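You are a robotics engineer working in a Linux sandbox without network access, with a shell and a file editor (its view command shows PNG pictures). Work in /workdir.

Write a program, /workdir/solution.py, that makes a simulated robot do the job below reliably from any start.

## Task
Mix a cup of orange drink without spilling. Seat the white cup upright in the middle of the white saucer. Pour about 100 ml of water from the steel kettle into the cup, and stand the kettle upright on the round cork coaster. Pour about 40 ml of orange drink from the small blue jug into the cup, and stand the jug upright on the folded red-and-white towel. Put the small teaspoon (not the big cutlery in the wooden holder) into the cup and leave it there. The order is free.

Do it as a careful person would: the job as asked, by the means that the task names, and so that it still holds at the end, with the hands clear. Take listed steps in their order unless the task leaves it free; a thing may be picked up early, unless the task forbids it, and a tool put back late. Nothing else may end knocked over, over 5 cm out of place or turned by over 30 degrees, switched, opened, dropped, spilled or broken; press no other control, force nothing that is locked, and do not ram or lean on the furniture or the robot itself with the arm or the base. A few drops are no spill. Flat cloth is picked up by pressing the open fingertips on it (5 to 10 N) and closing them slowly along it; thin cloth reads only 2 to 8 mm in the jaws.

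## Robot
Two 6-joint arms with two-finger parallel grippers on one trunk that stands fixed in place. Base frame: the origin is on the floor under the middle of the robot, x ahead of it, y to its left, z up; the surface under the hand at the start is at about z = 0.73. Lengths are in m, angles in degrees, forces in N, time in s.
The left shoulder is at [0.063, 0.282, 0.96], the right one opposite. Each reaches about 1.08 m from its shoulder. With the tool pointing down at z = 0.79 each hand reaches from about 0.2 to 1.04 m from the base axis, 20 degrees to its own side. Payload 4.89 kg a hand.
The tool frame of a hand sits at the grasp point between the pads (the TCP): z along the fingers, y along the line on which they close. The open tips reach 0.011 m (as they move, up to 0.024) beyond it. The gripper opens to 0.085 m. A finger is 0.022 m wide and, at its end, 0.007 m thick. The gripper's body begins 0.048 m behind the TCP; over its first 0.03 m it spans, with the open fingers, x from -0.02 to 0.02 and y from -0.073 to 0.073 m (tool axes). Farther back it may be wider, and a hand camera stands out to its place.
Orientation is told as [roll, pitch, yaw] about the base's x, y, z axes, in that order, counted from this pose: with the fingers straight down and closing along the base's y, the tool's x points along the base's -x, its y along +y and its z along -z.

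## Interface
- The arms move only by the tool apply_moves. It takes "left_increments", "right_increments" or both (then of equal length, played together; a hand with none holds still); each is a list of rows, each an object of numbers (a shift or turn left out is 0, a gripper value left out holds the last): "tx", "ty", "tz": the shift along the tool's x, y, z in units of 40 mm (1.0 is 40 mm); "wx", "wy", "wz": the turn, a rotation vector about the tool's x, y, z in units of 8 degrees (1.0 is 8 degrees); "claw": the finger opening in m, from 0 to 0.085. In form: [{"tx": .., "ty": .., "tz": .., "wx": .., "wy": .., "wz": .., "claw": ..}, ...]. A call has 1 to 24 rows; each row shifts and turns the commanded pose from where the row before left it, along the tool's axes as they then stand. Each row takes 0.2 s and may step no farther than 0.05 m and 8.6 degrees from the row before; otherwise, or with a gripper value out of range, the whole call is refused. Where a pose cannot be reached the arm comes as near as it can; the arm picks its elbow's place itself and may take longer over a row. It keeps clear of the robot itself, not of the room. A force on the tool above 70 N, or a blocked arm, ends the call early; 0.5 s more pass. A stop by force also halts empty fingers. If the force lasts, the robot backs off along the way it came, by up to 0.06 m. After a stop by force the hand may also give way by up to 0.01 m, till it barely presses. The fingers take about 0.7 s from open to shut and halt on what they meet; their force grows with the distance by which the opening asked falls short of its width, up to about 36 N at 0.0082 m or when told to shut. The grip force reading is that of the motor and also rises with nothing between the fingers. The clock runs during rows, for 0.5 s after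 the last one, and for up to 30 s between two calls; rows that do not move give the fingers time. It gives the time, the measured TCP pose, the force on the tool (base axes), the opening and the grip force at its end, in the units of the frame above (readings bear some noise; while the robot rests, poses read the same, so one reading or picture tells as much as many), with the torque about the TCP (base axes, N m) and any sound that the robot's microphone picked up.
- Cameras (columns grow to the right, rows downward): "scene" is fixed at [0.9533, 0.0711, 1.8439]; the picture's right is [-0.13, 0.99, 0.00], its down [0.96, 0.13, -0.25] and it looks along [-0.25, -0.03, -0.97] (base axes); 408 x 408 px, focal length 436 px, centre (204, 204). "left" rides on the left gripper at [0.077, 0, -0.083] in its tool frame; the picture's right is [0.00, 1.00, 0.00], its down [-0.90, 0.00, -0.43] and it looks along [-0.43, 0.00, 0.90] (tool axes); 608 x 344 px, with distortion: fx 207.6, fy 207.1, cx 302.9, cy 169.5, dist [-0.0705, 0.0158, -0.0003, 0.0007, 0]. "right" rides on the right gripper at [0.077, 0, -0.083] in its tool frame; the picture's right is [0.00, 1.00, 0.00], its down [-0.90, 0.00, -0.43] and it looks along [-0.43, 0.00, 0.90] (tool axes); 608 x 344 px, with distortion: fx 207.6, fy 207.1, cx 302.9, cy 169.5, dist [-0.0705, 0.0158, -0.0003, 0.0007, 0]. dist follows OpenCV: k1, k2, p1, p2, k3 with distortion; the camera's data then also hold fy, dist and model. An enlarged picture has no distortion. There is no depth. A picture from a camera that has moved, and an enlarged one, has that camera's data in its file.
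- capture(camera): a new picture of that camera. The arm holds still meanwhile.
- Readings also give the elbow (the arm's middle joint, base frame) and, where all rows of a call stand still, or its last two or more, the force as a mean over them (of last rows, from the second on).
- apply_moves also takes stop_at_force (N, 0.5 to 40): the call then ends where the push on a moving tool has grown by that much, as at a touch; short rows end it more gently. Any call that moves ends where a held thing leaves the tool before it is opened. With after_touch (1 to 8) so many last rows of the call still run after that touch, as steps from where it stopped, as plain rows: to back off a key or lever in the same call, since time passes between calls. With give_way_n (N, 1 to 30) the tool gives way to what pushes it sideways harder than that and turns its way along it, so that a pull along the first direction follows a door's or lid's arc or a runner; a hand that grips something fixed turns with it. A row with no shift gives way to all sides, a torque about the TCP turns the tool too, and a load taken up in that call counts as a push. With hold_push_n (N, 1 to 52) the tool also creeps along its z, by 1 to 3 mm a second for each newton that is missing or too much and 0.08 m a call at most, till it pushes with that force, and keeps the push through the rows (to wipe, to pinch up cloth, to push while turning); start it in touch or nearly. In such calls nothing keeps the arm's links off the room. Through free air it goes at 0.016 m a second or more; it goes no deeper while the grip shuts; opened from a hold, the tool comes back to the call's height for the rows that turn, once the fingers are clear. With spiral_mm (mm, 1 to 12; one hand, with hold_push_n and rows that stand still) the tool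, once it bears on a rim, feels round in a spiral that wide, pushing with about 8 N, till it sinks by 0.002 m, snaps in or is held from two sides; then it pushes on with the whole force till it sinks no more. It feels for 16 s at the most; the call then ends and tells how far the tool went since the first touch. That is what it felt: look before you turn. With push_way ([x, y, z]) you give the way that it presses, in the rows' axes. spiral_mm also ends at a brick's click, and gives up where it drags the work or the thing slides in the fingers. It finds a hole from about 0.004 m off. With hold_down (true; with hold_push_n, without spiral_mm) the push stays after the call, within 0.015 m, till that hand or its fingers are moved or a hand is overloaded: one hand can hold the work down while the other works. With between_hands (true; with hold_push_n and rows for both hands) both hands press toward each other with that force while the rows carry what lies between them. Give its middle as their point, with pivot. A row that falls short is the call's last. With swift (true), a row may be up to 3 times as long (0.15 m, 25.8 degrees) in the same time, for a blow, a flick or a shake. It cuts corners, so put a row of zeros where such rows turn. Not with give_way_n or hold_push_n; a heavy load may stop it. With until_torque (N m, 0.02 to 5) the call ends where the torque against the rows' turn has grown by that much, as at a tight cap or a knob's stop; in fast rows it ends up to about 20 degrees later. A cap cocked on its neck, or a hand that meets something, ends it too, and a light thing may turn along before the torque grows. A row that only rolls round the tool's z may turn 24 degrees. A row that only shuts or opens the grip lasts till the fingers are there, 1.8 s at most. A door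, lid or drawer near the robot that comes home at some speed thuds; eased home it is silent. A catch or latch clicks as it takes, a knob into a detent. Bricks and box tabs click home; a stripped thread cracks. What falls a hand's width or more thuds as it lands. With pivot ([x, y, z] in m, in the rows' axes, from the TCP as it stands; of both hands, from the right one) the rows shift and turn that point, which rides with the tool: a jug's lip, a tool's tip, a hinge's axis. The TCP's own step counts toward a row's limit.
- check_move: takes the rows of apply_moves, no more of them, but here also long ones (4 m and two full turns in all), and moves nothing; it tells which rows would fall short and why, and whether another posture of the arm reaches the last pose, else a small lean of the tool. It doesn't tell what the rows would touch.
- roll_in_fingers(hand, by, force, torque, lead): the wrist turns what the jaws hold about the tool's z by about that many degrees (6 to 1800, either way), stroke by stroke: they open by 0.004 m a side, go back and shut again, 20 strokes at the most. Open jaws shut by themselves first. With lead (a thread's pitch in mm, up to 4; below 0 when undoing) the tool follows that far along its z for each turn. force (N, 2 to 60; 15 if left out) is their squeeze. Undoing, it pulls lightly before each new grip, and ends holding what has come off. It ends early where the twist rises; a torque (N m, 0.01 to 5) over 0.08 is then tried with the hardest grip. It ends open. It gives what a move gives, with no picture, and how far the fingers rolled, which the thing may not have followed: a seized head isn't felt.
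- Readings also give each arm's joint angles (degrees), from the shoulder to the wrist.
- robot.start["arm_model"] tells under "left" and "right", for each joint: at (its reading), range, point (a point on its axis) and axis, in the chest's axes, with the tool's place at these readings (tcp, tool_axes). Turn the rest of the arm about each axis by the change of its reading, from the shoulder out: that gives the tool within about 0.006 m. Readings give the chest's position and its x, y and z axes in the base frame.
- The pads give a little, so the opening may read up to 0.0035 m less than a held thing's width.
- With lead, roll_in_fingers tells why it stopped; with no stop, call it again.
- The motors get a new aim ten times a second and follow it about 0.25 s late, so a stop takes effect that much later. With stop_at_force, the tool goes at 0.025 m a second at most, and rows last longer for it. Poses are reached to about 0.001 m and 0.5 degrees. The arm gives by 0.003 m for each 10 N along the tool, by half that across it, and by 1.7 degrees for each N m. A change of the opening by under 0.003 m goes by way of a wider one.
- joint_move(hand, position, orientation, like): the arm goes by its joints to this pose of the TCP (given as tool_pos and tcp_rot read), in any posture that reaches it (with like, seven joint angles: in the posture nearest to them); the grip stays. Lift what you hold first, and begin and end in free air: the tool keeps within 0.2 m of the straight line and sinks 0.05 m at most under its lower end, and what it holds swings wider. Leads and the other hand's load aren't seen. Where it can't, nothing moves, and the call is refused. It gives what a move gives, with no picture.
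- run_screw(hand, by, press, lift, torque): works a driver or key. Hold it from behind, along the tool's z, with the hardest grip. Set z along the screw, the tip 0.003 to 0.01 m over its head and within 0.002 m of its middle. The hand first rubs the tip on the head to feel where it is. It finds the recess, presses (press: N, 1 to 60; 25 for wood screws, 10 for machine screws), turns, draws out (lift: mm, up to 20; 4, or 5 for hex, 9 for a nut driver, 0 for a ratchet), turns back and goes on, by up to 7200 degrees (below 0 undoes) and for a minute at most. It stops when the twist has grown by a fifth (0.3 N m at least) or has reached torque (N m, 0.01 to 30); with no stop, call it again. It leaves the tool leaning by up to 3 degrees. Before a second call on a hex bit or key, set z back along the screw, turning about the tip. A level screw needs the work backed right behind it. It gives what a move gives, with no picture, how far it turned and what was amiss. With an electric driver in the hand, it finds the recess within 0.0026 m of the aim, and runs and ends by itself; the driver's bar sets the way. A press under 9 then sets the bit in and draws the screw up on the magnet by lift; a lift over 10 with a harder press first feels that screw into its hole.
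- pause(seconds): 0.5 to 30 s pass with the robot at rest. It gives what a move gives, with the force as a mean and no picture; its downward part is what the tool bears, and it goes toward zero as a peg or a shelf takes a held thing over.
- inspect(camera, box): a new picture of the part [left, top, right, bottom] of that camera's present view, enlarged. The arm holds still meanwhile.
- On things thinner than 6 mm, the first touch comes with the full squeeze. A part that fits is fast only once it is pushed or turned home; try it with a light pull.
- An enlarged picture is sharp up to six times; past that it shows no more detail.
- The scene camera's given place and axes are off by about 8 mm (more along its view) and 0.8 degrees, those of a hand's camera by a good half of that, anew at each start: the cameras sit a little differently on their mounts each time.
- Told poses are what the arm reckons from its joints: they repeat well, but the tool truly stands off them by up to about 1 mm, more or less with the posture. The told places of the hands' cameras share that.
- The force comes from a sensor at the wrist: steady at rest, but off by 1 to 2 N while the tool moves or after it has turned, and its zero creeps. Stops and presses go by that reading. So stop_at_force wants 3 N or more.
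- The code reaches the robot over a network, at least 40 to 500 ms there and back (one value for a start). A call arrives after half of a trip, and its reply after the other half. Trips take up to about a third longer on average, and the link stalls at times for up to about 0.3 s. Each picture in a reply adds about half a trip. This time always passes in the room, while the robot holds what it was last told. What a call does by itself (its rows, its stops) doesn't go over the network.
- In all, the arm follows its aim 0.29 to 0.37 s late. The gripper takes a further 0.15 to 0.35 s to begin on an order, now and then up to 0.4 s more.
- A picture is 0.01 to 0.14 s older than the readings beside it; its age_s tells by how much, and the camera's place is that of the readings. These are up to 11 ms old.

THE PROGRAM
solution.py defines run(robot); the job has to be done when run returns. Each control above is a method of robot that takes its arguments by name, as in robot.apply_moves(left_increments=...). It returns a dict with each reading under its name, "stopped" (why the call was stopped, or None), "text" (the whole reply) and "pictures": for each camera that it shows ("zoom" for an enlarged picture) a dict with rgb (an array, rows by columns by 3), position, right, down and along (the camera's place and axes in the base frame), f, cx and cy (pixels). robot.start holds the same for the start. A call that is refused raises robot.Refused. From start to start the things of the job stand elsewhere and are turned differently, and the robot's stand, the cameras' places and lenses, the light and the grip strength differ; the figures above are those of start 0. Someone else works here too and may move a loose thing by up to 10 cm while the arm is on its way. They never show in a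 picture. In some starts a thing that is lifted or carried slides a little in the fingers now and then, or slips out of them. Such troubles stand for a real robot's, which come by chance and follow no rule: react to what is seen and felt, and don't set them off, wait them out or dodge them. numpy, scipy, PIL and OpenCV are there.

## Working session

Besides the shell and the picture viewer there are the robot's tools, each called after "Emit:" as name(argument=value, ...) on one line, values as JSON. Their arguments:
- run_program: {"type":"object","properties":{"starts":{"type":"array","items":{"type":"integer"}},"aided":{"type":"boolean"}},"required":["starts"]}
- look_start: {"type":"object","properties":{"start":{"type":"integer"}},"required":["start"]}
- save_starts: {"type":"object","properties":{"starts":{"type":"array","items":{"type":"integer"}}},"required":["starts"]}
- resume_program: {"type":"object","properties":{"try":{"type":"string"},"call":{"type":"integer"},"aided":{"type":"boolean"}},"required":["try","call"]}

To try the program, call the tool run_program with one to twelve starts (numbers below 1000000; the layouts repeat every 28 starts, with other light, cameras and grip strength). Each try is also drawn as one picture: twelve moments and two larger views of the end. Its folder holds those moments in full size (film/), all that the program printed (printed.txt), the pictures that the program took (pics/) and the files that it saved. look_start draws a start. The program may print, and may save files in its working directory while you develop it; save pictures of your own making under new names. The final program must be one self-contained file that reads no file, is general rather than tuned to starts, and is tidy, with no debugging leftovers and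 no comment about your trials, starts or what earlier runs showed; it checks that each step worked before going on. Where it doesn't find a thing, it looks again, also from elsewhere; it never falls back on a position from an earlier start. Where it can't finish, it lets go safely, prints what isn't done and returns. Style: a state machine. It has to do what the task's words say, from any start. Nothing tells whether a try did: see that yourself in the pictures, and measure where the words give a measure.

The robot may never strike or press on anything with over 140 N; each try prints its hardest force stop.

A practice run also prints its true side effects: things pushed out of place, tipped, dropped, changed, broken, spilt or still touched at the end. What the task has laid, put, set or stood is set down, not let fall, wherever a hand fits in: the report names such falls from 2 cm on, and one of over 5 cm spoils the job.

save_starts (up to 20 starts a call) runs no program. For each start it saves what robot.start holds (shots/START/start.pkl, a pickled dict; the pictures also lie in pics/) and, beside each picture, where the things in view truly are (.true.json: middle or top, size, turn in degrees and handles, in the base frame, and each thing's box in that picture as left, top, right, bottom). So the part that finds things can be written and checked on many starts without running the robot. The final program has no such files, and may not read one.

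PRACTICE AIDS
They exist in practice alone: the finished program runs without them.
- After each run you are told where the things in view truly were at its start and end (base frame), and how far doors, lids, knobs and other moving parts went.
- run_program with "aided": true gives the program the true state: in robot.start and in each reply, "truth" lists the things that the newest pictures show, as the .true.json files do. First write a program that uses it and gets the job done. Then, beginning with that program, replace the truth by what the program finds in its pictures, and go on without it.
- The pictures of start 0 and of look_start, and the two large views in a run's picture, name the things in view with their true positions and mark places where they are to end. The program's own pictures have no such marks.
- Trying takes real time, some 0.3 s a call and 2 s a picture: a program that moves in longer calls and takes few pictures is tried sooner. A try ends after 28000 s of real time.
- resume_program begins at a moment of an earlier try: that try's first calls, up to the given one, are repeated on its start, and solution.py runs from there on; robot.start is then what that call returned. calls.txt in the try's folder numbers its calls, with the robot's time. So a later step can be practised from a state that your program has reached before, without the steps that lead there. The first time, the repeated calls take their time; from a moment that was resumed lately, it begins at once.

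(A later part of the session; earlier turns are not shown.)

```bash
cd /workdir; cat src/40_arm.py src/50_room.py
```

```text
# ---------------------------------------------------------------- arms

CAMERA_MOUNT = pointing((0.077, 0, -0.083), (-0.4322, 0, 0.9018), Y)
NO_LOAD = np.zeros((0, 4))


class Arm:
    """One arm: its kinematics, its bulk as a set of balls, and its moves."""

    ELBOW, FOREARM_END, FINGERS, LOAD = 6, 17, 31, 39      # where these are in the list of balls

    def __init__(self, link, side):
        self.link, self.side = link, side
        self.inward = 1.0 if side == "right" else -1.0
        model = link.robot.start["arm_model"][side]
        points, axes = np.array(model["point"]), np.array(model["axis"])
        self.base = points[0] + link.reading["chest position"]
        self.upper = np.linalg.norm(np.cross(points[3] - points[1], axes[1]))
        self.fore = np.linalg.norm(np.cross(points[4] - points[3], axes[1]))
        self.offset = abs((points[5] - points[0]) @ axes[1])
        self.wrist = abs((points[6] - points[5]) @ axes[5])
        self.length = np.linalg.norm(np.cross(model["tcp"] - points[5], axes[5]))
        self.limits = np.delete(model["range"], 2, axis=0) + [3.0, -3.0]
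        self.limits[2, 0] = 14.0
        self.hold, self.held_width = None, 0.0
        self.home = pose_of((0.42, -0.52 * self.inward, 1.16), TOOL_DOWN)
        self.flipped_home = pointing((0.66, -0.50 * self.inward, 1.20), X, Z)
        self.bulk_at_home = self.bulk(self.solve(self.home[None]), OPEN, NO_LOAD)[0]

    def read(self, name):
        return np.array(self.link.reading[f"{self.side}_{name}"])

    @property
    def pose(self):
        axes = Rotation.from_euler("xyz", self.read("tcp_rot"), degrees=True).as_matrix()
        return pose_of(self.read("tool_pos"), axes @ TOOL_DOWN)

    @property
    def angles(self):
        return np.delete(self.read("joint angles"), 2)

    @property
    def flipped(self):
        return self.angles[4] < 0

    @property
    def opening(self):
        return float(self.read("grip_width"))

    def frames(self, angles):
        """For rows of joint angles: the inward axis, elbow, wrist, wrist axis and tool pose."""
        swing, lift, elbow, pitch, fold, roll = np.radians(angles).T[..., None]
        ahead = heading(np.degrees(self.inward * swing[:, 0]))
        inward = self.inward * np.cross(Z, ahead)
        middle = self.base + self.upper * (np.sin(lift) * ahead + np.cos(lift) * Z)
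        wrist = middle + self.fore * (np.sin(lift + elbow) * ahead + np.cos(lift + elbow) * Z)
        droop = lift + elbow - pitch
        axis = np.cos(droop) * ahead - np.sin(droop) * Z
        z = np.cos(fold) * inward - np.sin(fold) * (np.cos(droop) * Z + np.sin(droop) * ahead)
        x = -np.cos(roll) * axis - self.inward * np.sin(roll) * np.cross(z, axis)
        tool = np.tile(np.eye(4), (len(angles), 1, 1))
        tool[:, :3, :3] = np.stack([x, np.cross(z, x), z], axis=-1)
        tool[:, :3, 3] = wrist + self.offset * inward + self.wrist * axis + self.length * z
        return inward, middle, wrist, axis, tool

    def solve(self, poses, flipped=False):
        """Joint angles along a path of poses, or None if the arm cannot follow it."""
        x, z = poses[:, :3, 0], poses[:, :3, 2]
        reach = poses[:, :3, 3] - self.length * z - self.base
        with np.errstate(invalid="ignore", divide="ignore"):
            swing = (np.arctan2(reach[:, 1], reach[:, 0])
                     - self.inward * np.arcsin(self.offset / np.hypot(*reach[:, :2].T)))
            ahead = heading(np.degrees(swing))
            left = np.cross(Z, ahead)
            fold = np.arccos(self.inward * (z * left).sum(1)) * (-1 if flipped else 1)
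            axis = np.cross(z, left) / np.sin(fold)[:, None]
            droop = np.arctan2(-axis[:, 2], (axis * ahead).sum(1))
            wrist = reach - self.wrist * axis
            out, up = (wrist * ahead).sum(1), wrist[:, 2]
            elbow = np.arccos((out ** 2 + up ** 2 - self.upper ** 2 - self.fore ** 2)
                              / (2 * self.upper * self.fore))
        lift = np.arctan2(out, up) - np.arctan2(self.fore * np.sin(elbow),
                                                self.upper + self.fore * np.cos(elbow))
        roll = np.arctan2(-(np.cross(axis, x) * z).sum(1), -(axis * x).sum(1))
        angles = np.degrees(np.column_stack([self.inward * swing, lift, elbow,
                                             lift + elbow - droop, fold, self.inward * roll]))
        centre = self.limits[3].mean()
        angles[:, 3] = wrap(angles[:, 3] - centre) + centre
        within = (angles > self.limits[:, 0]) & (angles < self.limits[:, 1])
        if not within.all() or np.abs(np.sin(fold)).min() < 0.25:
            return None
        return angles if np.abs(np.diff(angles, axis=0)).max(initial=0) < 90 else None

    def bulk(self, angles, opening, load):
        """For rows of joint angles: balls (x, y, z, radius) that cover arm, hand and load."""
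        inward, middle, wrist, axis, tool = self.frames(angles)
        knee = wrist + self.offset * inward
        z = tool[:, :3, 2]
        links = [(self.base + 0.138 * inward, middle + 0.138 * inward, 0.062, 6),
                 (middle + 0.15 * inward, middle, 0.066, 3),
                 (middle, wrist, 0.048, 8),
                 (wrist - 0.02 * inward, knee, 0.048, 4),
                 (knee - 0.02 * axis, knee + self.wrist * axis, 0.048, 3),
                 (tool[:, :3, 3] - (self.length + 0.02) * z, tool[:, :3, 3] - 0.15 * z, 0.048, 4)]
        arm = np.concatenate([
            np.concatenate([np.linspace(a, b, count, axis=1),
                            np.full((len(angles), count, 1), radius)], axis=2)
            for a, b, radius, count in links], axis=1)
        jaw = opening / 2
        finger = np.array([(0, jaw + 0.005, 0.003, 0.012), (0, jaw + 0.008, -0.018, 0.014),
                           (0, jaw / 2 + 0.033, -0.042, 0.018), (0, 0.044 + jaw / 6, -0.068, 0.022)])
        palm = [(0, 0, -0.115, 0.042), (0, 0, -0.095, 0.036), (0.082, 0, -0.094, 0.030)]
        local = np.concatenate([palm, finger, finger * [1, -1, 1, 1], load])
        hand = np.tile(local, (len(angles), 1, 1))
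        hand[..., :3] = np.einsum("nij,mj->nmi", tool[:, :3, :3], local[:, :3]) + tool[:, None, :3, 3]
        return np.concatenate([arm, hand], axis=1)

    def bulk_now(self):
        return self.bulk(self.angles[None], self.opening, self.hold.load if self.hold else NO_LOAD)[0]

    def send(self, rows, **options):
        """Run rows; the answer is why they stopped, or None."""
        stopped = self.link.call("apply_moves", **{f"{self.side}_increments": rows}, **options)["stopped"]
        if self.hold:
            _, thing, grasp = self.hold
            if self.opening < thing.widths[0]:
                self.forget()
                raise Trouble(f"the {thing.name} slipped out of the {self.side} hand")
            thing.pose = self.pose @ np.linalg.inv(grasp.pose) @ thing.gives(grasp, self.held_width, self.opening)
            self.keep(self.hold)
        return stopped

    def keep(self, hold):
        """Take a hold's thing, where it now is, as fast in the hand."""
        grasp = hold.grasp._replace(pose=np.linalg.inv(hold.thing.pose) @ self.pose)
        self.hold, self.held_width, hold.thing.held = hold._replace(grasp=grasp), self.opening, True

    def forget(self):
        if self.hold:
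            self.hold.thing.held, self.hold = False, None

    def rows_through(self, poses):
        rows, before = [], self.pose
        for pose in poses:
            step = np.linalg.inv(before) @ pose
            spin = Rotation.from_matrix(step[:3, :3]).as_rotvec(degrees=True)
            rows.append(dict(zip(("tx", "ty", "tz", "wx", "wy", "wz"),
                                 [*(step[:3, 3] / 0.04).tolist(), *(spin / 8).tolist()])))
            before = pose
        return rows

    def follow(self, path, pace=FAST, touch=None):
        """Follow a path with soft starts and stops. With touch (N), True if it ended at one."""
        path = np.concatenate([self.pose[None], path[1:]])
        distance, angle = apart(path[:-1], path[1:])
        marks = np.concatenate([[0], np.cumsum(np.maximum(distance / pace[0], angle / pace[1]) + 1e-9)])
        calls = math.ceil(marks[-1] / 21)
        share = marks[-1] / calls
        speeds = np.ones(1)
        while speeds.sum() < share or len(speeds) < min(4, 3 * share):
            count = len(speeds) + 1
            speeds = np.minimum(1, np.minimum(np.arange(1, count + 1), np.arange(count, 0, -1)) / 3)
        for call in range(calls):
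            at = np.interp(share * (call + np.cumsum(speeds) / speeds.sum()), marks, np.arange(len(path)))
            legs = np.minimum(at.astype(int), len(path) - 2)
            poses = [between(path[leg], path[leg + 1], part - leg)[0] for leg, part in zip(legs, at)]
            stopped = self.send(self.rows_through(poses), **({"stop_at_force": touch} if touch else {}))
            if stopped and touch and "as much as was asked" in stopped:
                return True
            distance, angle = apart(self.pose, poses[-1])
            if stopped or distance > 0.009 or angle > 4.0:
                raise Trouble(f"the {self.side} arm did not get through: {stopped or 'it fell short'}")
        return False

    def move(self, pose, pace=FAST, touch=None):
        return self.follow(line(self.pose, pose), pace, touch)

    def grip(self, opening):
        self.send([{"claw": float(np.clip(opening, 0, OPEN))}])

    def switch_wrist(self):
        """Go from one home pose to the other, which turns the wrist over."""
        pose = self.home if self.flipped else self.flipped_home
        like = np.insert(self.solve(pose[None], not self.flipped)[0], 2, 0.0)
        angles = Rotation.from_matrix(pose[:3, :3] @ TOOL_DOWN).as_euler("xyz", degrees=True)
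        self.link.call("joint_move", hand=self.side, position=pose[:3, 3].tolist(),
                       orientation=angles.tolist(), like=like.tolist())
        if np.abs(self.angles - np.delete(like, 2)).max() > 10:
            raise Trouble(f"the {self.side} wrist did not turn over")


class Hold(NamedTuple):
    """An arm's grasp on a thing."""
    arm: Arm
    thing: Thing
    grasp: Grasp

    @property
    def load(self):
        return carried_balls(np.linalg.inv(self.grasp.pose), self.thing.bulk)

    def angles(self, poses):
        """Joint angles that take the thing through these poses, or None."""
        return self.arm.solve(poses @ self.grasp.pose, self.grasp.hook)

    def swept(self, poses):
        """Balls that cover the arm and the thing at these poses."""
        return self.arm.bulk(self.angles(poses), self.thing.widths[1], self.load).reshape(-1, 4)


class Link:
    """The robot, with its newest readings."""

    def __init__(self, robot):
        self.robot = robot
        self.reading = dict(robot.start)

    @property
    def time(self):
        return self.reading["time_s"]

    def call(self, control, **arguments):
        try:
            reply = getattr(self.robot, control)(**arguments)
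        except self.robot.Refused as refusal:
            raise Trouble(f"{control} was refused: {refusal}") from refusal
        self.reading.update(reply)
        return reply


# ---------------------------------------------------------------- free ways

@contextmanager
def supposed(thing, pose):
    """For a while, take a thing to stand at a pose (or, with None, nowhere)."""
    before = thing.pose, thing.held
    thing.pose, thing.held = pose, False
    try:
        yield
    finally:
        thing.pose, thing.held = before


class Room:
    """What is known of the table, and which ways over it are free."""

    def __init__(self, arms, things):
        self.arms, self.things = arms, things
        self.flat_things = [thing for thing in things if thing.columns[0][2] < 0.02]
        self.floor = TABLE + 0.22       # above everything, until the things are found
        self.wall = 1.0

    def partner(self, arm):
        return self.arms[1 - self.arms.index(arm)]

    def nearer_first(self, place):
        return sorted(self.arms, key=lambda arm: np.linalg.norm(arm.base - place))

    def standing_things(self):
        return [thing for thing in self.things if thing.pose is not None and not thing.held]

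    def gaps(self, spheres, spare=()):
        """From each ball to the nearest of the wall and the standing things that are not spared."""
        gap = self.wall - spheres[..., 0]
        for thing in self.standing_things():
            for x, radius, top in () if thing in spare else thing.columns:
                offset = spheres[..., :3] - carried(thing.pose, X * x)
                out, up = np.hypot(offset[..., 0], offset[..., 1]) - radius, offset[..., 2] - top
                gap = np.minimum(gap, np.where((out > 0) & (up > 0), np.hypot(out, up), np.maximum(out, up)))
        return gap - spheres[..., 3]

    def slack(self, arm, angles, opening, load=NO_LOAD, spare=(), other=None):
        """The room to spare at each row of joint angles. Fingers and load may touch what is spared."""
        spheres = arm.bulk(angles, opening, load)
        other = self.partner(arm).bulk_now() if other is None else other
        limbs = spheres[:, Arm.ELBOW:Arm.LOAD]
        folded = [ball_gaps(row[Arm.FINGERS - 3:], row[:Arm.FOREARM_END]).min() for row in spheres]
        return np.min([self.gaps(spheres[:, :Arm.FINGERS]).min(1) - 0.008,
                       self.gaps(spheres[:, Arm.FINGERS:], spare).min(1) - 0.008,
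                       (limbs[..., 2] - limbs[..., 3]).min(1) - self.floor - 0.005,
                       ball_gaps(spheres, other).min(1) - 0.04,
                       np.array(folded) - 0.01], axis=0)

    def admits(self, hold, pose):
        """Whether the open hand can come to its grasp, or leave it, with the thing at a pose."""
        arm, thing, grasp = hold
        angles = arm.solve(line(*grasp.approach(pose)), grasp.hook)
        with supposed(thing, pose):
            return angles is not None and self.slack(
                arm, angles, grasp.opening, spare=(thing,), other=self.partner(arm).bulk_at_home).min() >= 0

    def vacant(self, hold, pose):
        """Whether a held thing can be left at a pose on the bare table."""
        inland = (TABLE_CORNERS[0] + 0.12 < pose[:2, 3]) & (pose[:2, 3] < TABLE_CORNERS[1] - 0.12)
        return inland.all() and self.gaps(carried_balls(pose, hold.thing.bulk)).min() > 0.012 and self.admits(hold, pose)

    def bears(self, hold, poses, spare=()):
        """Whether a hold can take its thing through these poses, no more cramped than at the ends."""
        angles = hold.angles(poses)
        if angles is None:
            return False
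        with supposed(hold.thing, None):
            slack = self.slack(hold.arm, angles, hold.thing.widths[1], hold.load, (*spare, *self.flat_things),
                               self.partner(hold.arm).bulk_at_home)
        return slack[-1] > -0.006 and slack.min() > min(0.0, slack[0], slack[-1]) - 0.002

    def carry_way(self, hold, start, goal, spare=()):
        """Poses that bring a thing from start to goal as low as may be, or None."""
        if not self.bears(hold, goal[None], spare):
            return None
        short = wrap(yaw_of(goal) - yaw_of(start))
        aside = unit(np.cross(goal[:3, 3] - start[:3, 3] + 1e-9, Z))
        leans = [np.linalg.inv(standing(pose[:3, 3], yaw_of(pose))) @ pose for pose in (start, goal)]
        for height, swerve, spin in itertools.product(
                (hold.thing.lift, 0.1, 0.14), (0, 0.09, -0.09), (short, short - math.copysign(360, short))):
            a, b = (np.append(pose[:2, 3], max(pose[2, 3], TABLE + height)) for pose in (start, goal))
            shares = np.linspace(0, 1, 2 + int(max(flat_distance(start, goal) / 0.015, abs(spin) / 4)))
            across = [standing(a + share * (b - a) + swerve * math.sin(math.pi * share) * aside,
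                               yaw_of(start) + share * spin) for share in shares] @ between(*leans, shares)
            poses = np.concatenate([line(start, across[0]), across, line(across[-1], goal)])
            if self.bears(hold, poses, spare):
                return poses
        return None

    def travel(self, arm, goal):
        """Bring an empty hand to a pose by a free way, over what lies between."""
        end, up, home, down = (arm.solve(pose[None], arm.flipped) for pose in (
            goal, raised(arm.pose, 0.16), arm.flipped_home if arm.flipped else arm.home, raised(goal, 0.16)))
        if end is None:
            raise Trouble(f"the {arm.side} arm cannot reach that far")
        shares = np.linspace(0, 1, 30)[:, None]
        arch = np.sin(np.pi * shares) ** 0.7 * [0, -1, 0, -1, 0, 0]
        for stops, height in itertools.product(((), (up,), (down,), (up, down), (up, home, down)), (0, 7, 14, 24)):
            corners = [arm.angles, *(stop for stop in stops if stop is not None), end]
            angles = np.concatenate([a + shares * (b - a) + height * arch for a, b in zip(corners, corners[1:])])
            slack = self.slack(arm, angles, arm.opening)
            within = (angles >= arm.limits[:, 0] - 2) & (angles <= arm.limits[:, 1] + 2)
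            if within.all() and slack.min() >= min(0.015, slack[0], slack[-1]) - 0.002:
                arm.follow(arm.frames(angles)[4])
                return
        raise Trouble(f"no free way for the {arm.side} arm")

    def go_home(self, arm):
        """Bring an empty hand out of the way, with its wrist the usual way up."""
        if arm.flipped:
            self.go_home(self.partner(arm))
            self.travel(arm, arm.flipped_home)
            arm.switch_wrist()
        elif apart(arm.pose, arm.home)[0] > 0.01:
            self.travel(arm, arm.home)

    def all_home(self):
        """Bring both hands out of the way, beginning with the one that can go."""
        with suppress(Trouble):
            self.go_home(self.arms[0])
        for arm in self.arms[::-1]:
            self.go_home(arm)

    def in_sight(self, eye, points, blinds, spare):
        """For each point: whether neither these balls nor a thing stands between it and an eye."""
        rays = np.pad(np.linspace(points, eye, 30)[1:], ((0, 0), (0, 0), (0, 1)))
        return np.minimum(self.gaps(rays, spare), ball_gaps(rays, blinds)).min(0) > 0
```

```bash
cd /workdir; cat src/60_eyes.py src/70_plans.py
```

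```text
# ---------------------------------------------------------------- looking

SURVEY = [("left", (0.55, 0.2, TABLE), 8), ("left", (0.92, 0.2, TABLE + 0.1), 32),
          ("right", (0.55, -0.17, TABLE), 8), ("right", (0.92, -0.15, TABLE + 0.1), 32)]
WIDER_SURVEY = [("left", (0.5, 0.42, TABLE), 5), ("left", (0.8, 0.42, TABLE), 20), ("left", (0.72, 0.05, TABLE), 5),
                ("right", (0.48, -0.05, TABLE), 0), ("right", (0.75, -0.35, TABLE), 15)]


def viewpoint(target, distance, steep, azimuth, roll=0, above=18):
    """The tool pose whose camera sees a target above the fingers; steep is off the vertical."""
    sight = heading(azimuth) * math.sin(math.radians(steep)) - Z * math.cos(math.radians(steep))
    camera = pointing(target - distance * sight, sight, heading(azimuth + 90)) @ turn(Z, roll) @ turn(X, -above)
    return camera @ np.linalg.inv(CAMERA_MOUNT)


class Eyes:
    """Finds things with the cameras on the hands."""

    def __init__(self, link, room):
        self.link, self.room = link, room
        self.arms = {arm.side: arm for arm in room.arms}
        self.wood = {}
        self.mount_errors = {side: np.eye(4) for side in self.arms}

    def snap(self, arm, target, half):
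        """An enlarged view of what lies within half of a target."""
        lens = self.link.robot.start["pictures"][arm.side]
        local = carried(np.linalg.inv(arm.pose @ CAMERA_MOUNT), target)
        corners = carried(pointing(local, local, X), rings([(half, 0)], 8))
        rays = np.clip(corners[:, :2] / np.maximum(corners[:, 2:], 0.01), -1.8, 1.8)
        bend = np.polyval([lens["dist"][1], lens["dist"][0], 1], (rays ** 2).sum(1, keepdims=True))
        pixels = np.clip(lens["f"] * rays * bend + (lens["cx"], lens["cy"]), 0, lens["rgb"].shape[1::-1])
        box = [*pixels.min(0).astype(int).tolist(), *pixels.max(0).astype(int).tolist()]
        picture = self.link.call("inspect", camera=arm.side, box=box)["pictures"]["zoom"]
        if arm.side not in self.wood:
            self.wood[arm.side] = wood_colour(picture)
        view = View(picture, self.mount_errors[arm.side], self.wood[arm.side])
        view.hide(arm.bulk_now()[Arm.FINGERS:Arm.LOAD])
        view.hide(self.room.partner(arm).bulk_now()[:Arm.LOAD])
        return view

    def look(self, arm, target, half, distance, steep, swing=0, roll=0, above=18):
        """Go and look at a target, as nearly as the arm's reach and the room allow."""
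        azimuth = bearing(target - arm.base) + swing
        for more, back, share in itertools.product((0, 8, 16, 24, 32, 40), (0, 0.06), (1, -1, 0.5, -0.5)):
            pose = viewpoint(target, distance + back, steep + more, azimuth, roll * share, above)
            angles = arm.solve(pose[None])
            if angles is not None and self.room.slack(arm, angles, arm.opening)[0] > 0.015:
                self.room.travel(arm, pose)
                return self.snap(arm, target, half)
        raise Trouble(f"the {arm.side} arm finds no place to look from")

    def match(self, thing, view, low, high):
        """The thing's best pose in a view between two corners, and how sure it is (0: not at all)."""
        hidden = view.hidden.copy()
        for other in self.room.things:
            if other.pose is not None and other.level > thing.level:
                view.hide_thing(other)
        score, pose = search(thing, view, np.maximum(low, TABLE_CORNERS[0]), np.minimum(high, TABLE_CORNERS[1]))
        support = thing.support if thing.support and thing.support.pose is not None else None
        if support and flat_distance(pose, support.pose) < 0.7 * support.columns[0][1]:
            pose = raised(pose, support.seat)
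        pose, _, share = fit(thing, [view], pose)
        sure = score * share if score > thing.least_score and share > thing.least_share else 0.0
        if not sure and support and isinstance(thing, Cup) and thing.pose is not None:
            pose, share = fit_rim(view, standing(thing.goal, yaw_of(thing.pose)), 0.035)
            sure = share if share > 0.62 else 0.0
        view.hidden = hidden
        return pose, sure

    def survey(self, things):
        """Look over the table for these things, and farther round if need be. Gives those not found."""
        views = []
        for stations in (SURVEY, WIDER_SURVEY):
            for side, target, steep in stations:
                self.room.go_home(self.room.partner(self.arms[side]))
                views.append(self.look(self.arms[side], np.array(target), 0.25, 0.55, steep, above=14))
            self.room.wall = min(filter(None, map(far_edge, views)), default=self.room.wall)
            missing = []
            for thing in sorted(things, key=lambda thing: -thing.level):
                pose, sure = max((self.match(thing, view, *TABLE_CORNERS) for view in views), key=lambda m: m[1])
                if sure:
                    thing.pose = pose
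                else:
                    missing.append(thing)
            if not missing:
                break
        return missing

    def calibrate(self, arm, saucer):
        """Learn how a camera sits on its mount from several views of the saucer."""
        self.room.go_home(self.room.partner(arm))
        self.mount_errors[arm.side] = np.eye(4)
        views = [self.look(arm, saucer.place + saucer.level * Z, 0.1, *how) for how in (
            (0.30, 10, 0, 0, 26), (0.50, 20, 0, 80, 18), (0.32, 35, 35 * arm.inward, 0, 4), (0.36, 20, 0, -50, 8))]
        pose, error, share = fit(saucer, views, saucer.pose, ON_TABLE, ON_MOUNT, spans=(0.016, 0.008, 0.004, 0.002))
        if share < 0.8:
            raise Trouble(f"the {arm.side} camera's views of the saucer disagree")
        saucer.pose, self.mount_errors[arm.side] = pose, error

    def spot(self, thing, view):
        """Update a thing's pose from a view, if it is anywhere near where it was."""
        pose, sure = self.match(thing, view, thing.place[:2] - 0.13, thing.place[:2] + 0.13)
        if sure:
            thing.pose = pose
        return sure > 0

    def locate(self, thing):
        """Look closely at a thing, from elsewhere if it is not seen. Gives the view that shows it."""
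        for steep, swing in ((0, 0), (0, 0), (25, 40), (25, -40)):
            arm, before = self.room.nearer_first(thing.place)[0], thing.pose
            self.room.go_home(self.room.partner(arm))
            view = self.look(arm, thing.place + Z * thing.level * 0.7, 0.12 + 0.4 * thing.level,
                             0.33 + 0.4 * thing.level, steep, swing)
            if self.spot(thing, view) and flat_distance(before, thing.pose) < 0.04:
                return view
        raise Trouble(f"the {thing.name} is not where it was")

    def frame(self, arm, thing):
        """A view of a thing from where the arm is."""
        points = carried(thing.pose, np.concatenate(thing.parts))
        low, high = points.min(0), points.max(0)
        return self.snap(arm, (low + high) / 2, 0.6 * (high - low).max() + 0.015)

    def glance(self, thing, arm):
        """Update a thing's pose just before the hand goes to it; tell whether it is still there."""
        view = self.frame(arm, thing)
        if isinstance(thing, Cup):
            pose, share = fit_rim(view, thing.pose, 0.008)
        else:
            pose, _, share = fit(thing, [view], thing.pose, NEARBY, parts=thing.near_parts)
        there = share > (0.33 if isinstance(thing, Kettle) else 0.45) and flat_distance(pose, thing.pose) < 0.009
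        if there:
            thing.pose = pose
        return there

    def track(self, arm, thorough=True):
        """Update how a thing sits in an arm's hand; tell whether it is seen.

        The hand's own camera shows it, roughly; one that is on a hook takes the other hand's.
        """
        _, thing, grasp = arm.hold
        watcher, parts, blur = (self.room.partner(arm), thing.parts, 0) if grasp.hook else (arm, thing.near_parts, 0.006)
        view = self.frame(watcher, thing)
        best, best_pose = 0.56, None
        for drop, swing in thing.slips if thorough else thing.slips[:1]:
            pose, _, share = fit(thing, [view], thing.pose @ grasp.swing(swing) @ pose_of(-Z * drop), thing.play,
                                 pivot=grasp.pose[:3, 3], spans=(0.014, 0.007, 0.003), parts=parts)
            moved = np.linalg.norm(carried(pose - thing.pose, thing.bulk[:, :3]), axis=1).max()
            if drop == swing == 0 and share > best and moved < blur:
                return True
            if share > best:
                best, best_pose = share + 0.03, pose
            if best > (0.68 if grasp.hook else 0.88):
                break
        if best_pose is not None:
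            thing.pose = best_pose
            arm.keep(arm.hold)
        return best_pose is not None

    def find_rim(self, cup, arm):
        """Update the cup's pose from where the arm is, exactly enough to gauge the level in it."""
        pose, share = fit_rim(self.snap(arm, cup.place + 0.045 * Z, 0.062), cup.pose, 0.01)
        if share < 0.55:
            raise Trouble("the cup is not where it was")
        cup.pose = pose

    def gauge(self, cup, arm, known):
        """Millilitres in the cup, which had the known amount; None if its level is lost from sight."""
        view = self.snap(arm, cup.place + 0.045 * Z, 0.062)
        if fit_rim(view, cup.pose, 0.0012)[1] < 0.45:
            raise Trouble("the cup has moved")
        volume = liquid_volume(view, cup.pose, known - 20)
        return known if volume is None and known < 8 else volume


# ---------------------------------------------------------------- plans

SPINS = sorted(range(-175, 181, 5), key=lambda spin: (spin % 15 != 0, abs(spin)))


def on_the_spot(pose, spin):
    return np.array([pose @ turn(Z, angle) for angle in np.linspace(0, spin, 2 + int(abs(spin) / 4))])


class Pour(NamedTuple):
    """How good a pour is, its direction, the vessel's way to its start, and the other hand's post."""
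    worth: float
    azimuth: float
    way: np.ndarray
    post: np.ndarray


class Planner:
    """Works out, without moving, how each step can be done. Its options come best first."""

    def __init__(self, room, cup):
        self.room, self.cup = room, cup

    def holds(self, thing, grasps):
        for arm, grasp in itertools.product(self.room.nearer_first(thing.place), grasps):
            if self.room.admits(Hold(arm, thing, grasp), thing.pose):
                yield Hold(arm, thing, grasp)

    def landings(self, hold, start):
        """Poses over the thing's support, the least turned from start first, from which it can be set down."""
        thing = hold.thing
        for errors, spin in itertools.product(((0, -5, 5), (0,)), SPINS):
            goal = standing(thing.goal, yaw_of(start) + spin)
            over = raised(goal, thing.hover)
            if (all(self.room.admits(hold, goal @ turn(Z, error)) for error in errors)
                    and self.room.bears(hold, line(over, goal), (thing.support,))):
                yield over

    def ways_onto(self, hold, start):
        ways = (self.room.carry_way(hold, start, over, (hold.thing.support,))
                for over in itertools.islice(self.landings(hold, start), 20))
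        return (way for way in ways if way is not None)

    def post(self, hold, poses, target, merit, distances=(0.36, 0.44, 0.52)):
        """The merit and the pose of the best place for the other hand to watch from, clear of a carry."""
        arm, busy, options = self.room.partner(hold.arm), hold.swept(poses[::2]), []
        for azimuth, steep, distance in itertools.product(range(0, 360, 15), (32, 40, 48), distances):
            pose = viewpoint(target, distance, steep, azimuth)
            angles = arm.solve(pose[None])
            if angles is not None and self.room.slack(arm, angles, OPEN, other=busy)[0] > 0.015:
                options.append((merit((pose @ CAMERA_MOUNT)[:3, 3]), pose))
        return max(options, key=lambda option: option[0], default=(0, None))

    def landing_post(self, hold, way):
        """A post with a view of the support under the hovering thing."""
        thing, support = hold.thing, hold.thing.support
        edge = carried(support.pose, rings([(min(0.075, support.columns[0][1]), support.level)], 24))
        blinds = hold.swept(way[-1:])
        poses = np.concatenate([way, line(way[-1], raised(way[-1], -thing.hover))])

        def merit(eye):
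            return self.room.in_sight(eye, edge, blinds, (support, thing)).mean() - 0.3 - 0.5 * abs(eye[2] - TABLE - 0.4)

        return self.post(hold, poses, thing.goal + Z * thing.level / 3, merit, (0.38, 0.48, 0.58, 0.7))

    def over_cup(self, vessel, axes):
        """The pose of a vessel that is turned so: its lip as low and near over the cup as is safe."""
        tilt, pouring = tilt_of(axes), vessel.pouring
        behind = np.interp(tilt, (0, 0.85 * pouring.dry), (0.085, 0.018))
        floor = TABLE + np.interp(tilt, (pouring.first, pouring.dry), (vessel.lift - 0.02, 0.01))
        pose = pose_of(self.cup.place + behind * heading(yaw_of(axes)), axes[:3, :3]) @ pose_of(-vessel.lip)
        spheres = carried_balls(pose, vessel.bulk)
        lifts = np.arange(0.085, 0.3, 0.002)
        lifted = spheres + lifts[:, None, None] * [0, 0, 1, 0]
        others = [thing for thing in self.room.things if thing not in (self.cup, self.cup.support)]
        clear = np.minimum(self.room.gaps(lifted, others), lifted[..., 2] - lifted[..., 3] - floor).min(1)
        return raised(pose, lifts[np.argmax(clear > 0.015)])

    def tilted(self, vessel, azimuth, start, end):
        """A vessel's poses over the cup from one tilt to another."""
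        return np.array([self.over_cup(vessel, turn(Z, azimuth + 180) @ turn(Y, -tilt))
                         for tilt in np.linspace(start, end, 2 + int(abs(end - start) / 3))])

    def pours(self, hold):
        """The pours that a hold can make and the other hand can watch, in no order."""
        vessel = hold.thing
        for azimuth in range(-180, 180, 12):
            tilts = self.tilted(vessel, azimuth, vessel.pouring.first, vessel.pouring.reach)
            if self.room.bears(hold, tilts[::-1]) and self.room.bears(hold, tilts):
                way = self.room.carry_way(hold, vessel.pose, tilts[0])
                if way is not None:
                    worth, post = self.pour_post(hold, azimuth, way, tilts)
                    if worth > 0.1:
                        yield Pour(worth - len(way) / 200 - 6 * (way[:, 2, 3].max() - TABLE), azimuth, way, post)

    def best_pour(self, hold):
        """Of the good pours, one after which the vessel can go straight to its place, if there is one."""
        pours = sorted(self.pours(hold), key=lambda pour: -pour.worth)
        onward = (pour for pour in pours[:6] if exists(self.ways_onto(hold, pour.way[-1])))
        return first(itertools.chain(onward, pours), f"no way to pour the {hold.thing.name}")

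    def pour_post(self, hold, azimuth, way, tilts):
        """A post with a view of the far shore in the cup, and of the vessel's side."""
        vessel, cup = hold.thing, self.cup
        blinds = hold.swept(tilts[len(tilts) * 3 // 4][None])

        def merit(eye):
            offset = eye - cup.place
            shore = cup.place + 0.02 * Z - 0.035 * heading(bearing(offset) + np.arange(-50, 51, 10))
            seen = self.room.in_sight(eye, shore, blinds, (cup, cup.support, vessel)).mean()
            aside = abs(abs(wrap(bearing(offset) - azimuth)) - vessel.pouring.watch_angle)
            return 2 * seen - 0.8 - aside / 90 - abs(unit(offset)[2] - 0.77) - abs(offset[2] - 0.25 - 0.7 * vessel.level)

        return self.post(hold, np.concatenate([way, tilts]), cup.place + 0.05 * Z, merit)

    def pouring_holds(self, vessel):
        """Holds with which the vessel can be poured; first those that can also put it in its place."""
        holds = sorted(self.holds(vessel, vessel.grasps()), key=lambda hold: not exists(self.landings(hold, vessel.pose)))
        return (hold for hold in holds if exists(self.pours(hold)))

    def placing_holds(self, thing):
        return (hold for hold in self.holds(thing, thing.grasps()) if exists(self.ways_onto(hold, thing.pose)))

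    def placeable(self, thing, pose):
        """Whether a hand could take a thing from a pose to its support."""
        with supposed(thing, pose):
            return exists(self.placing_holds(thing))

    def useful_spins(self, vessel, holds):
        """Turns of a vessel on the spot, the least first, that bring it well within reach of a hold."""
        for spin in sorted(range(-300, 301, 15), key=abs)[1:]:
            poses = on_the_spot(vessel.pose, spin)
            swept = np.array([carried_balls(pose, vessel.bulk) for pose in poses])
            gaps = self.room.gaps(swept, (vessel, *self.room.flat_things)).min(1)
            if gaps.min() > min(0.006, gaps[0] - 0.004):
                with supposed(vessel, poses[-1]):
                    hold = next(holds(vessel), None)
                if hold and all(self.room.admits(hold, poses[-1] @ turn(Z, error)) for error in (-8, 8)):
                    yield spin

    def turns(self, vessel, spin):
        """Pinches, and the share of a turn that each can make; the longest first."""
        pinches = list(self.holds(vessel, vessel.pinches()))
        for share, hold in itertools.product((1, 0.75, 0.55, 0.4, 0.25), pinches):
            poses = on_the_spot(vessel.pose, spin * share)
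            if self.room.bears(hold, poses) and self.room.admits(hold, poses[-1]):
                yield hold, spin * share

    def spoon_ways(self, hold, start):
        """Ways that bring the spoon over the cup, bowl down, and the pose in which it rests there."""
        cup = self.cup
        for height, spin in itertools.product((0.009, 0.016), SPINS[:24]):
            tip = standing(cup.place, yaw_of(start) + spin) @ pose_of((0.018, 0, height))
            rest = tip @ turn(Y, 46) @ pose_of(-hold.thing.tip)
            over = raised(rest, 0.08)
            if self.room.admits(hold, rest) and self.room.bears(hold, line(over, rest), (cup, cup.support)):
                way = self.room.carry_way(hold, start, over)
                if way is not None:
                    yield way, rest

    def spoon_holds(self, spoon):
        return (hold for hold in self.holds(spoon, spoon.grasps()) if exists(self.spoon_ways(hold, spoon.pose)))
```

```bash
cd /workdir; cat src/80_hands.py
```

```text
# ---------------------------------------------------------------- handling

RUN_ON = 1.2        # seconds from a picture of the level till a stream that is cut off has ended


class Hands:
    """Takes, carries, sets down and pours."""

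    def __init__(self, link, room, eyes, planner):
        self.link, self.room, self.eyes, self.planner = link, room, eyes, planner
        self.engaged = None         # the hold whose fingers are at its thing
        self.trail = []             # the poses through which that thing came, from where it stood
        self.misses = 0             # looks in a row that did not show the vessel in the hand

    def take(self, hold):
        """Close a hand on a thing, which stays where it stands."""
        arm, thing, grasp = hold
        self.room.go_home(self.room.partner(arm))
        if grasp.hook:
            self.room.go_home(arm)
            arm.switch_wrist()
        arm.grip(grasp.opening)
        self.room.travel(arm, grasp.approach(thing.pose)[0])
        if not self.eyes.glance(thing, arm):
            raise Trouble(f"the {thing.name} has gone from in front of the hand")
        self.engaged, self.trail = hold, [thing.pose]
        goal = grasp.approach(thing.pose)[1]
        if arm.follow(line(arm.pose, backed(goal, grasp.standoff - 0.01), goal), SLOW, touch=7):
            raise Trouble(f"the fingers met something on the way to the {thing.name}")
        arm.grip(0)
        if not thing.widths[0] < arm.opening < thing.widths[1]:
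            raise Trouble(f"the fingers missed the {thing.name}")
        arm.keep(hold)
        return arm

    def check_grip(self, arm):
        if arm.opening < arm.hold.thing.firm:
            raise Trouble(f"the {arm.hold.thing.name} has slid too far in the fingers")

    def look_in_hand(self, arm):
        if arm.hold.thing.slips and not arm.hold.grasp.hook:
            self.eyes.track(arm)

    def carry(self, arm, poses, wary=True):
        """Take what an arm holds through these poses, making up after each leg for any slip.

        The other arm gives way if it must. Wary, it does not go on with a poor grip.
        """
        thing, other = arm.hold.thing, self.room.partner(arm)
        if arm.hold.angles(poses) is None or ball_gaps(arm.hold.swept(poses), other.bulk_now()).min() < 0.025:
            self.room.go_home(other)
        for leg in legs(poses, thing.stride):
            arm.follow(np.concatenate([line(thing.pose, leg[0]), leg]) @ arm.hold.grasp.pose, thing.pace)
            self.trail.extend(leg[1:])
            self.look_in_hand(arm)
            if wary:
                self.check_grip(arm)

    def lower(self, arm, goal, beyond=0.014):
        """Bring what an arm holds down to a goal, or as far as it can go; tell whether it touched."""
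        return arm.move(raised(goal, -beyond) @ arm.hold.grasp.pose, CREEP, touch=arm.hold.thing.press)

    def let_go(self):
        """Open the engaged hand and draw it back the way it came."""
        hold, self.engaged = self.engaged, None
        arm, thing, grasp = hold
        with suppress(Trouble):
            self.room.go_home(self.room.partner(arm))
        arm.forget()
        arm.grip(grasp.opening)
        if arm.move(backed(arm.pose, grasp.standoff), SLOW, touch=10):
            self.engaged = hold
            raise Trouble(f"the fingers are caught on the {thing.name}")
        if arm.flipped:
            self.room.go_home(arm)

    def set_down(self, arm, goal):
        """Set what an arm holds down at a goal; let go only once it stands there."""
        thing = arm.hold.thing
        for _ in range(3):
            self.carry(arm, line(thing.pose, raised(goal, 0.026)), wary=False)
            touched = self.lower(arm, goal)
            self.look_in_hand(arm)
            if touched and thing.place[2] < goal[2, 3] + 0.018 and tilt_of(thing.pose) < 12:
                thing.pose = goal
                self.let_go()
                return
        raise Trouble(f"the {thing.name} does not come to stand")

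    def set_on_support(self, arm):
        """Carry a thing over its support, see with the other hand that this is still there, and set it down."""
        thing, watcher = arm.hold.thing, self.room.partner(arm)
        support = thing.support
        for _ in range(4):
            way = first(self.planner.ways_onto(arm.hold, thing.pose), f"no way onto the {support.name}")
            worth, post = self.planner.landing_post(arm.hold, way)
            self.carry(arm, way)
            if worth <= 0:
                break
            self.room.travel(watcher, post)
            before = support.pose
            if not self.eyes.spot(support, self.eyes.snap(watcher, support.place, 0.17)):
                raise Trouble(f"the {support.name} is not where it was")
            if flat_distance(before, support.pose) < 0.012:
                support.pose = between(before, support.pose, 0.5)[0]
                break
        else:
            raise Trouble(f"the {support.name} does not stay in one place")
        goal = standing(thing.goal, yaw_of(way[-1]))
        if arm.hold.grasp.hook:
            self.carry(arm, line(thing.pose, raised(goal, 0.8 * thing.lift)))
            if worth > 0:
                self.eyes.track(arm)
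        self.set_down(arm, goal)

    def put_down(self, arm, suits=lambda pose: True):
        """Go back the way that the held thing came, to the first vacant place that suits, and set it down."""
        thing, goal = arm.hold.thing, self.trail[0]
        if apart(thing.pose, goal)[0] < 0.006 and tilt_of(thing.pose) < 8:
            self.let_go()
            return
        way = [pose for pose in self.trail[::-1] if pose[2, 3] > TABLE + 0.95 * thing.lift]
        for count in range(1, len(way), 2):
            place = standing((*way[count][:2, 3], TABLE), yaw_of(way[count]))
            if self.room.vacant(arm.hold, place) and suits(place):
                way, goal = way[:count + 1], place
                break
        self.carry(arm, line(thing.pose, *way, raised(goal, thing.lift)), wary=False)
        self.set_down(arm, goal)

    def pour(self, arm, volume):
        """Pour from what an arm holds till the cup has that volume; the other hand watches."""
        vessel, cup, watcher = arm.hold.thing, self.planner.cup, self.room.partner(arm)
        _, azimuth, way, post = self.planner.best_pour(arm.hold)
        self.room.travel(watcher, post)
        self.eyes.find_rim(cup, watcher)
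        self.carry(arm, way)
        upright, dry = vessel.pouring.first, vessel.pouring.dry
        stages, self.misses = np.linspace(upright, dry, 1 + math.ceil((dry - upright) / 16)), 0
        try:
            for tilt in stages[1:]:
                self.watch(arm)
                arm.follow(self.planner.tilted(vessel, azimuth, tilt_of(vessel.pose), tilt) @ arm.hold.grasp.pose, SLOW)
            self.watch(arm)
            self.eyes.find_rim(cup, watcher)
            return self.dose(arm, azimuth, volume)
        finally:
            for tilt in stages[::-1]:
                if arm.hold and tilt < tilt_of(vessel.pose):
                    poses = self.planner.tilted(vessel, azimuth, tilt_of(vessel.pose), tilt)
                    arm.follow(raised(poses, 0.008) @ arm.hold.grasp.pose, SLOW)
                    self.eyes.track(arm)

    def watch(self, arm, thorough=True):
        """See that the vessel is still well in the hand."""
        self.misses = 0 if self.eyes.track(arm, thorough) else self.misses + 1
        self.check_grip(arm)
        if self.misses > 3:
            raise Trouble(f"the {arm.hold.thing.name} is not seen in the hand")

    def tip(self, arm, azimuth, angle, pace=SLOW):
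        """Tilt the vessel on by an angle, its lip staying over the cup."""
        _, vessel, grasp = arm.hold
        arm.follow(np.array([self.planner.over_cup(vessel, turn(heading(azimuth + 90), part) @ vessel.pose)
                             for part in np.linspace(0, angle, 2 + int(abs(angle) / 3))]) @ grasp.pose, pace)

    def level(self, arm, known):
        """The millilitres in the cup once they have come to rest."""
        for _ in range(3):
            self.link.call("pause", seconds=2.0)
            level = self.eyes.gauge(self.planner.cup, self.room.partner(arm), known)
            if level is not None:
                return level
        raise Trouble("the level in the cup cannot be seen")

    def dose(self, arm, azimuth, volume):
        """Let the vessel run, cut the stream off, and top up if it falls short. Gives what the cup has."""
        vessel = arm.hold.thing
        level, flowing = self.level(arm, 0.0), vessel.pouring.flowing
        for _ in range(4):
            if level > 0.96 * volume - 2.5:
                break
            level = self.let_run(arm, azimuth, level, volume, flowing)
            flowing = tilt_of(vessel.pose)
            self.tip(arm, azimuth, -8, CAREFUL)
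            level = self.level(arm, level)
        return level

    def let_run(self, arm, azimuth, level, volume, flowing):
        """Tilt on in steps, led by the rising level, till it is time to cut the stream off."""
        vessel, pouring = arm.hold.thing, arm.hold.thing.pouring
        rate, then = 0.0, self.link.time
        while tilt_of(vessel.pose) < pouring.last:
            ease = max(0.1, 1 - rate / pouring.top_rate) * min(1.0, 2.0 - 1.6 * level / volume)
            haste = 0.35 * max(0.0, flowing - 3 - tilt_of(vessel.pose))
            self.tip(arm, azimuth, min(5.0, pouring.step * max(ease, 0.05) + haste))
            self.watch(arm, thorough=False)
            seen = self.eyes.gauge(self.planner.cup, self.room.partner(arm), level)
            if seen is None:
                break
            lapse, then = self.link.time - then, self.link.time
            rate, level = max(0.0, (seen - level) / lapse), seen
            wait = (volume - level) / max(rate, 0.1) - RUN_ON
            if wait < lapse:
                time.sleep(max(0.0, wait))
                break
        return level
```

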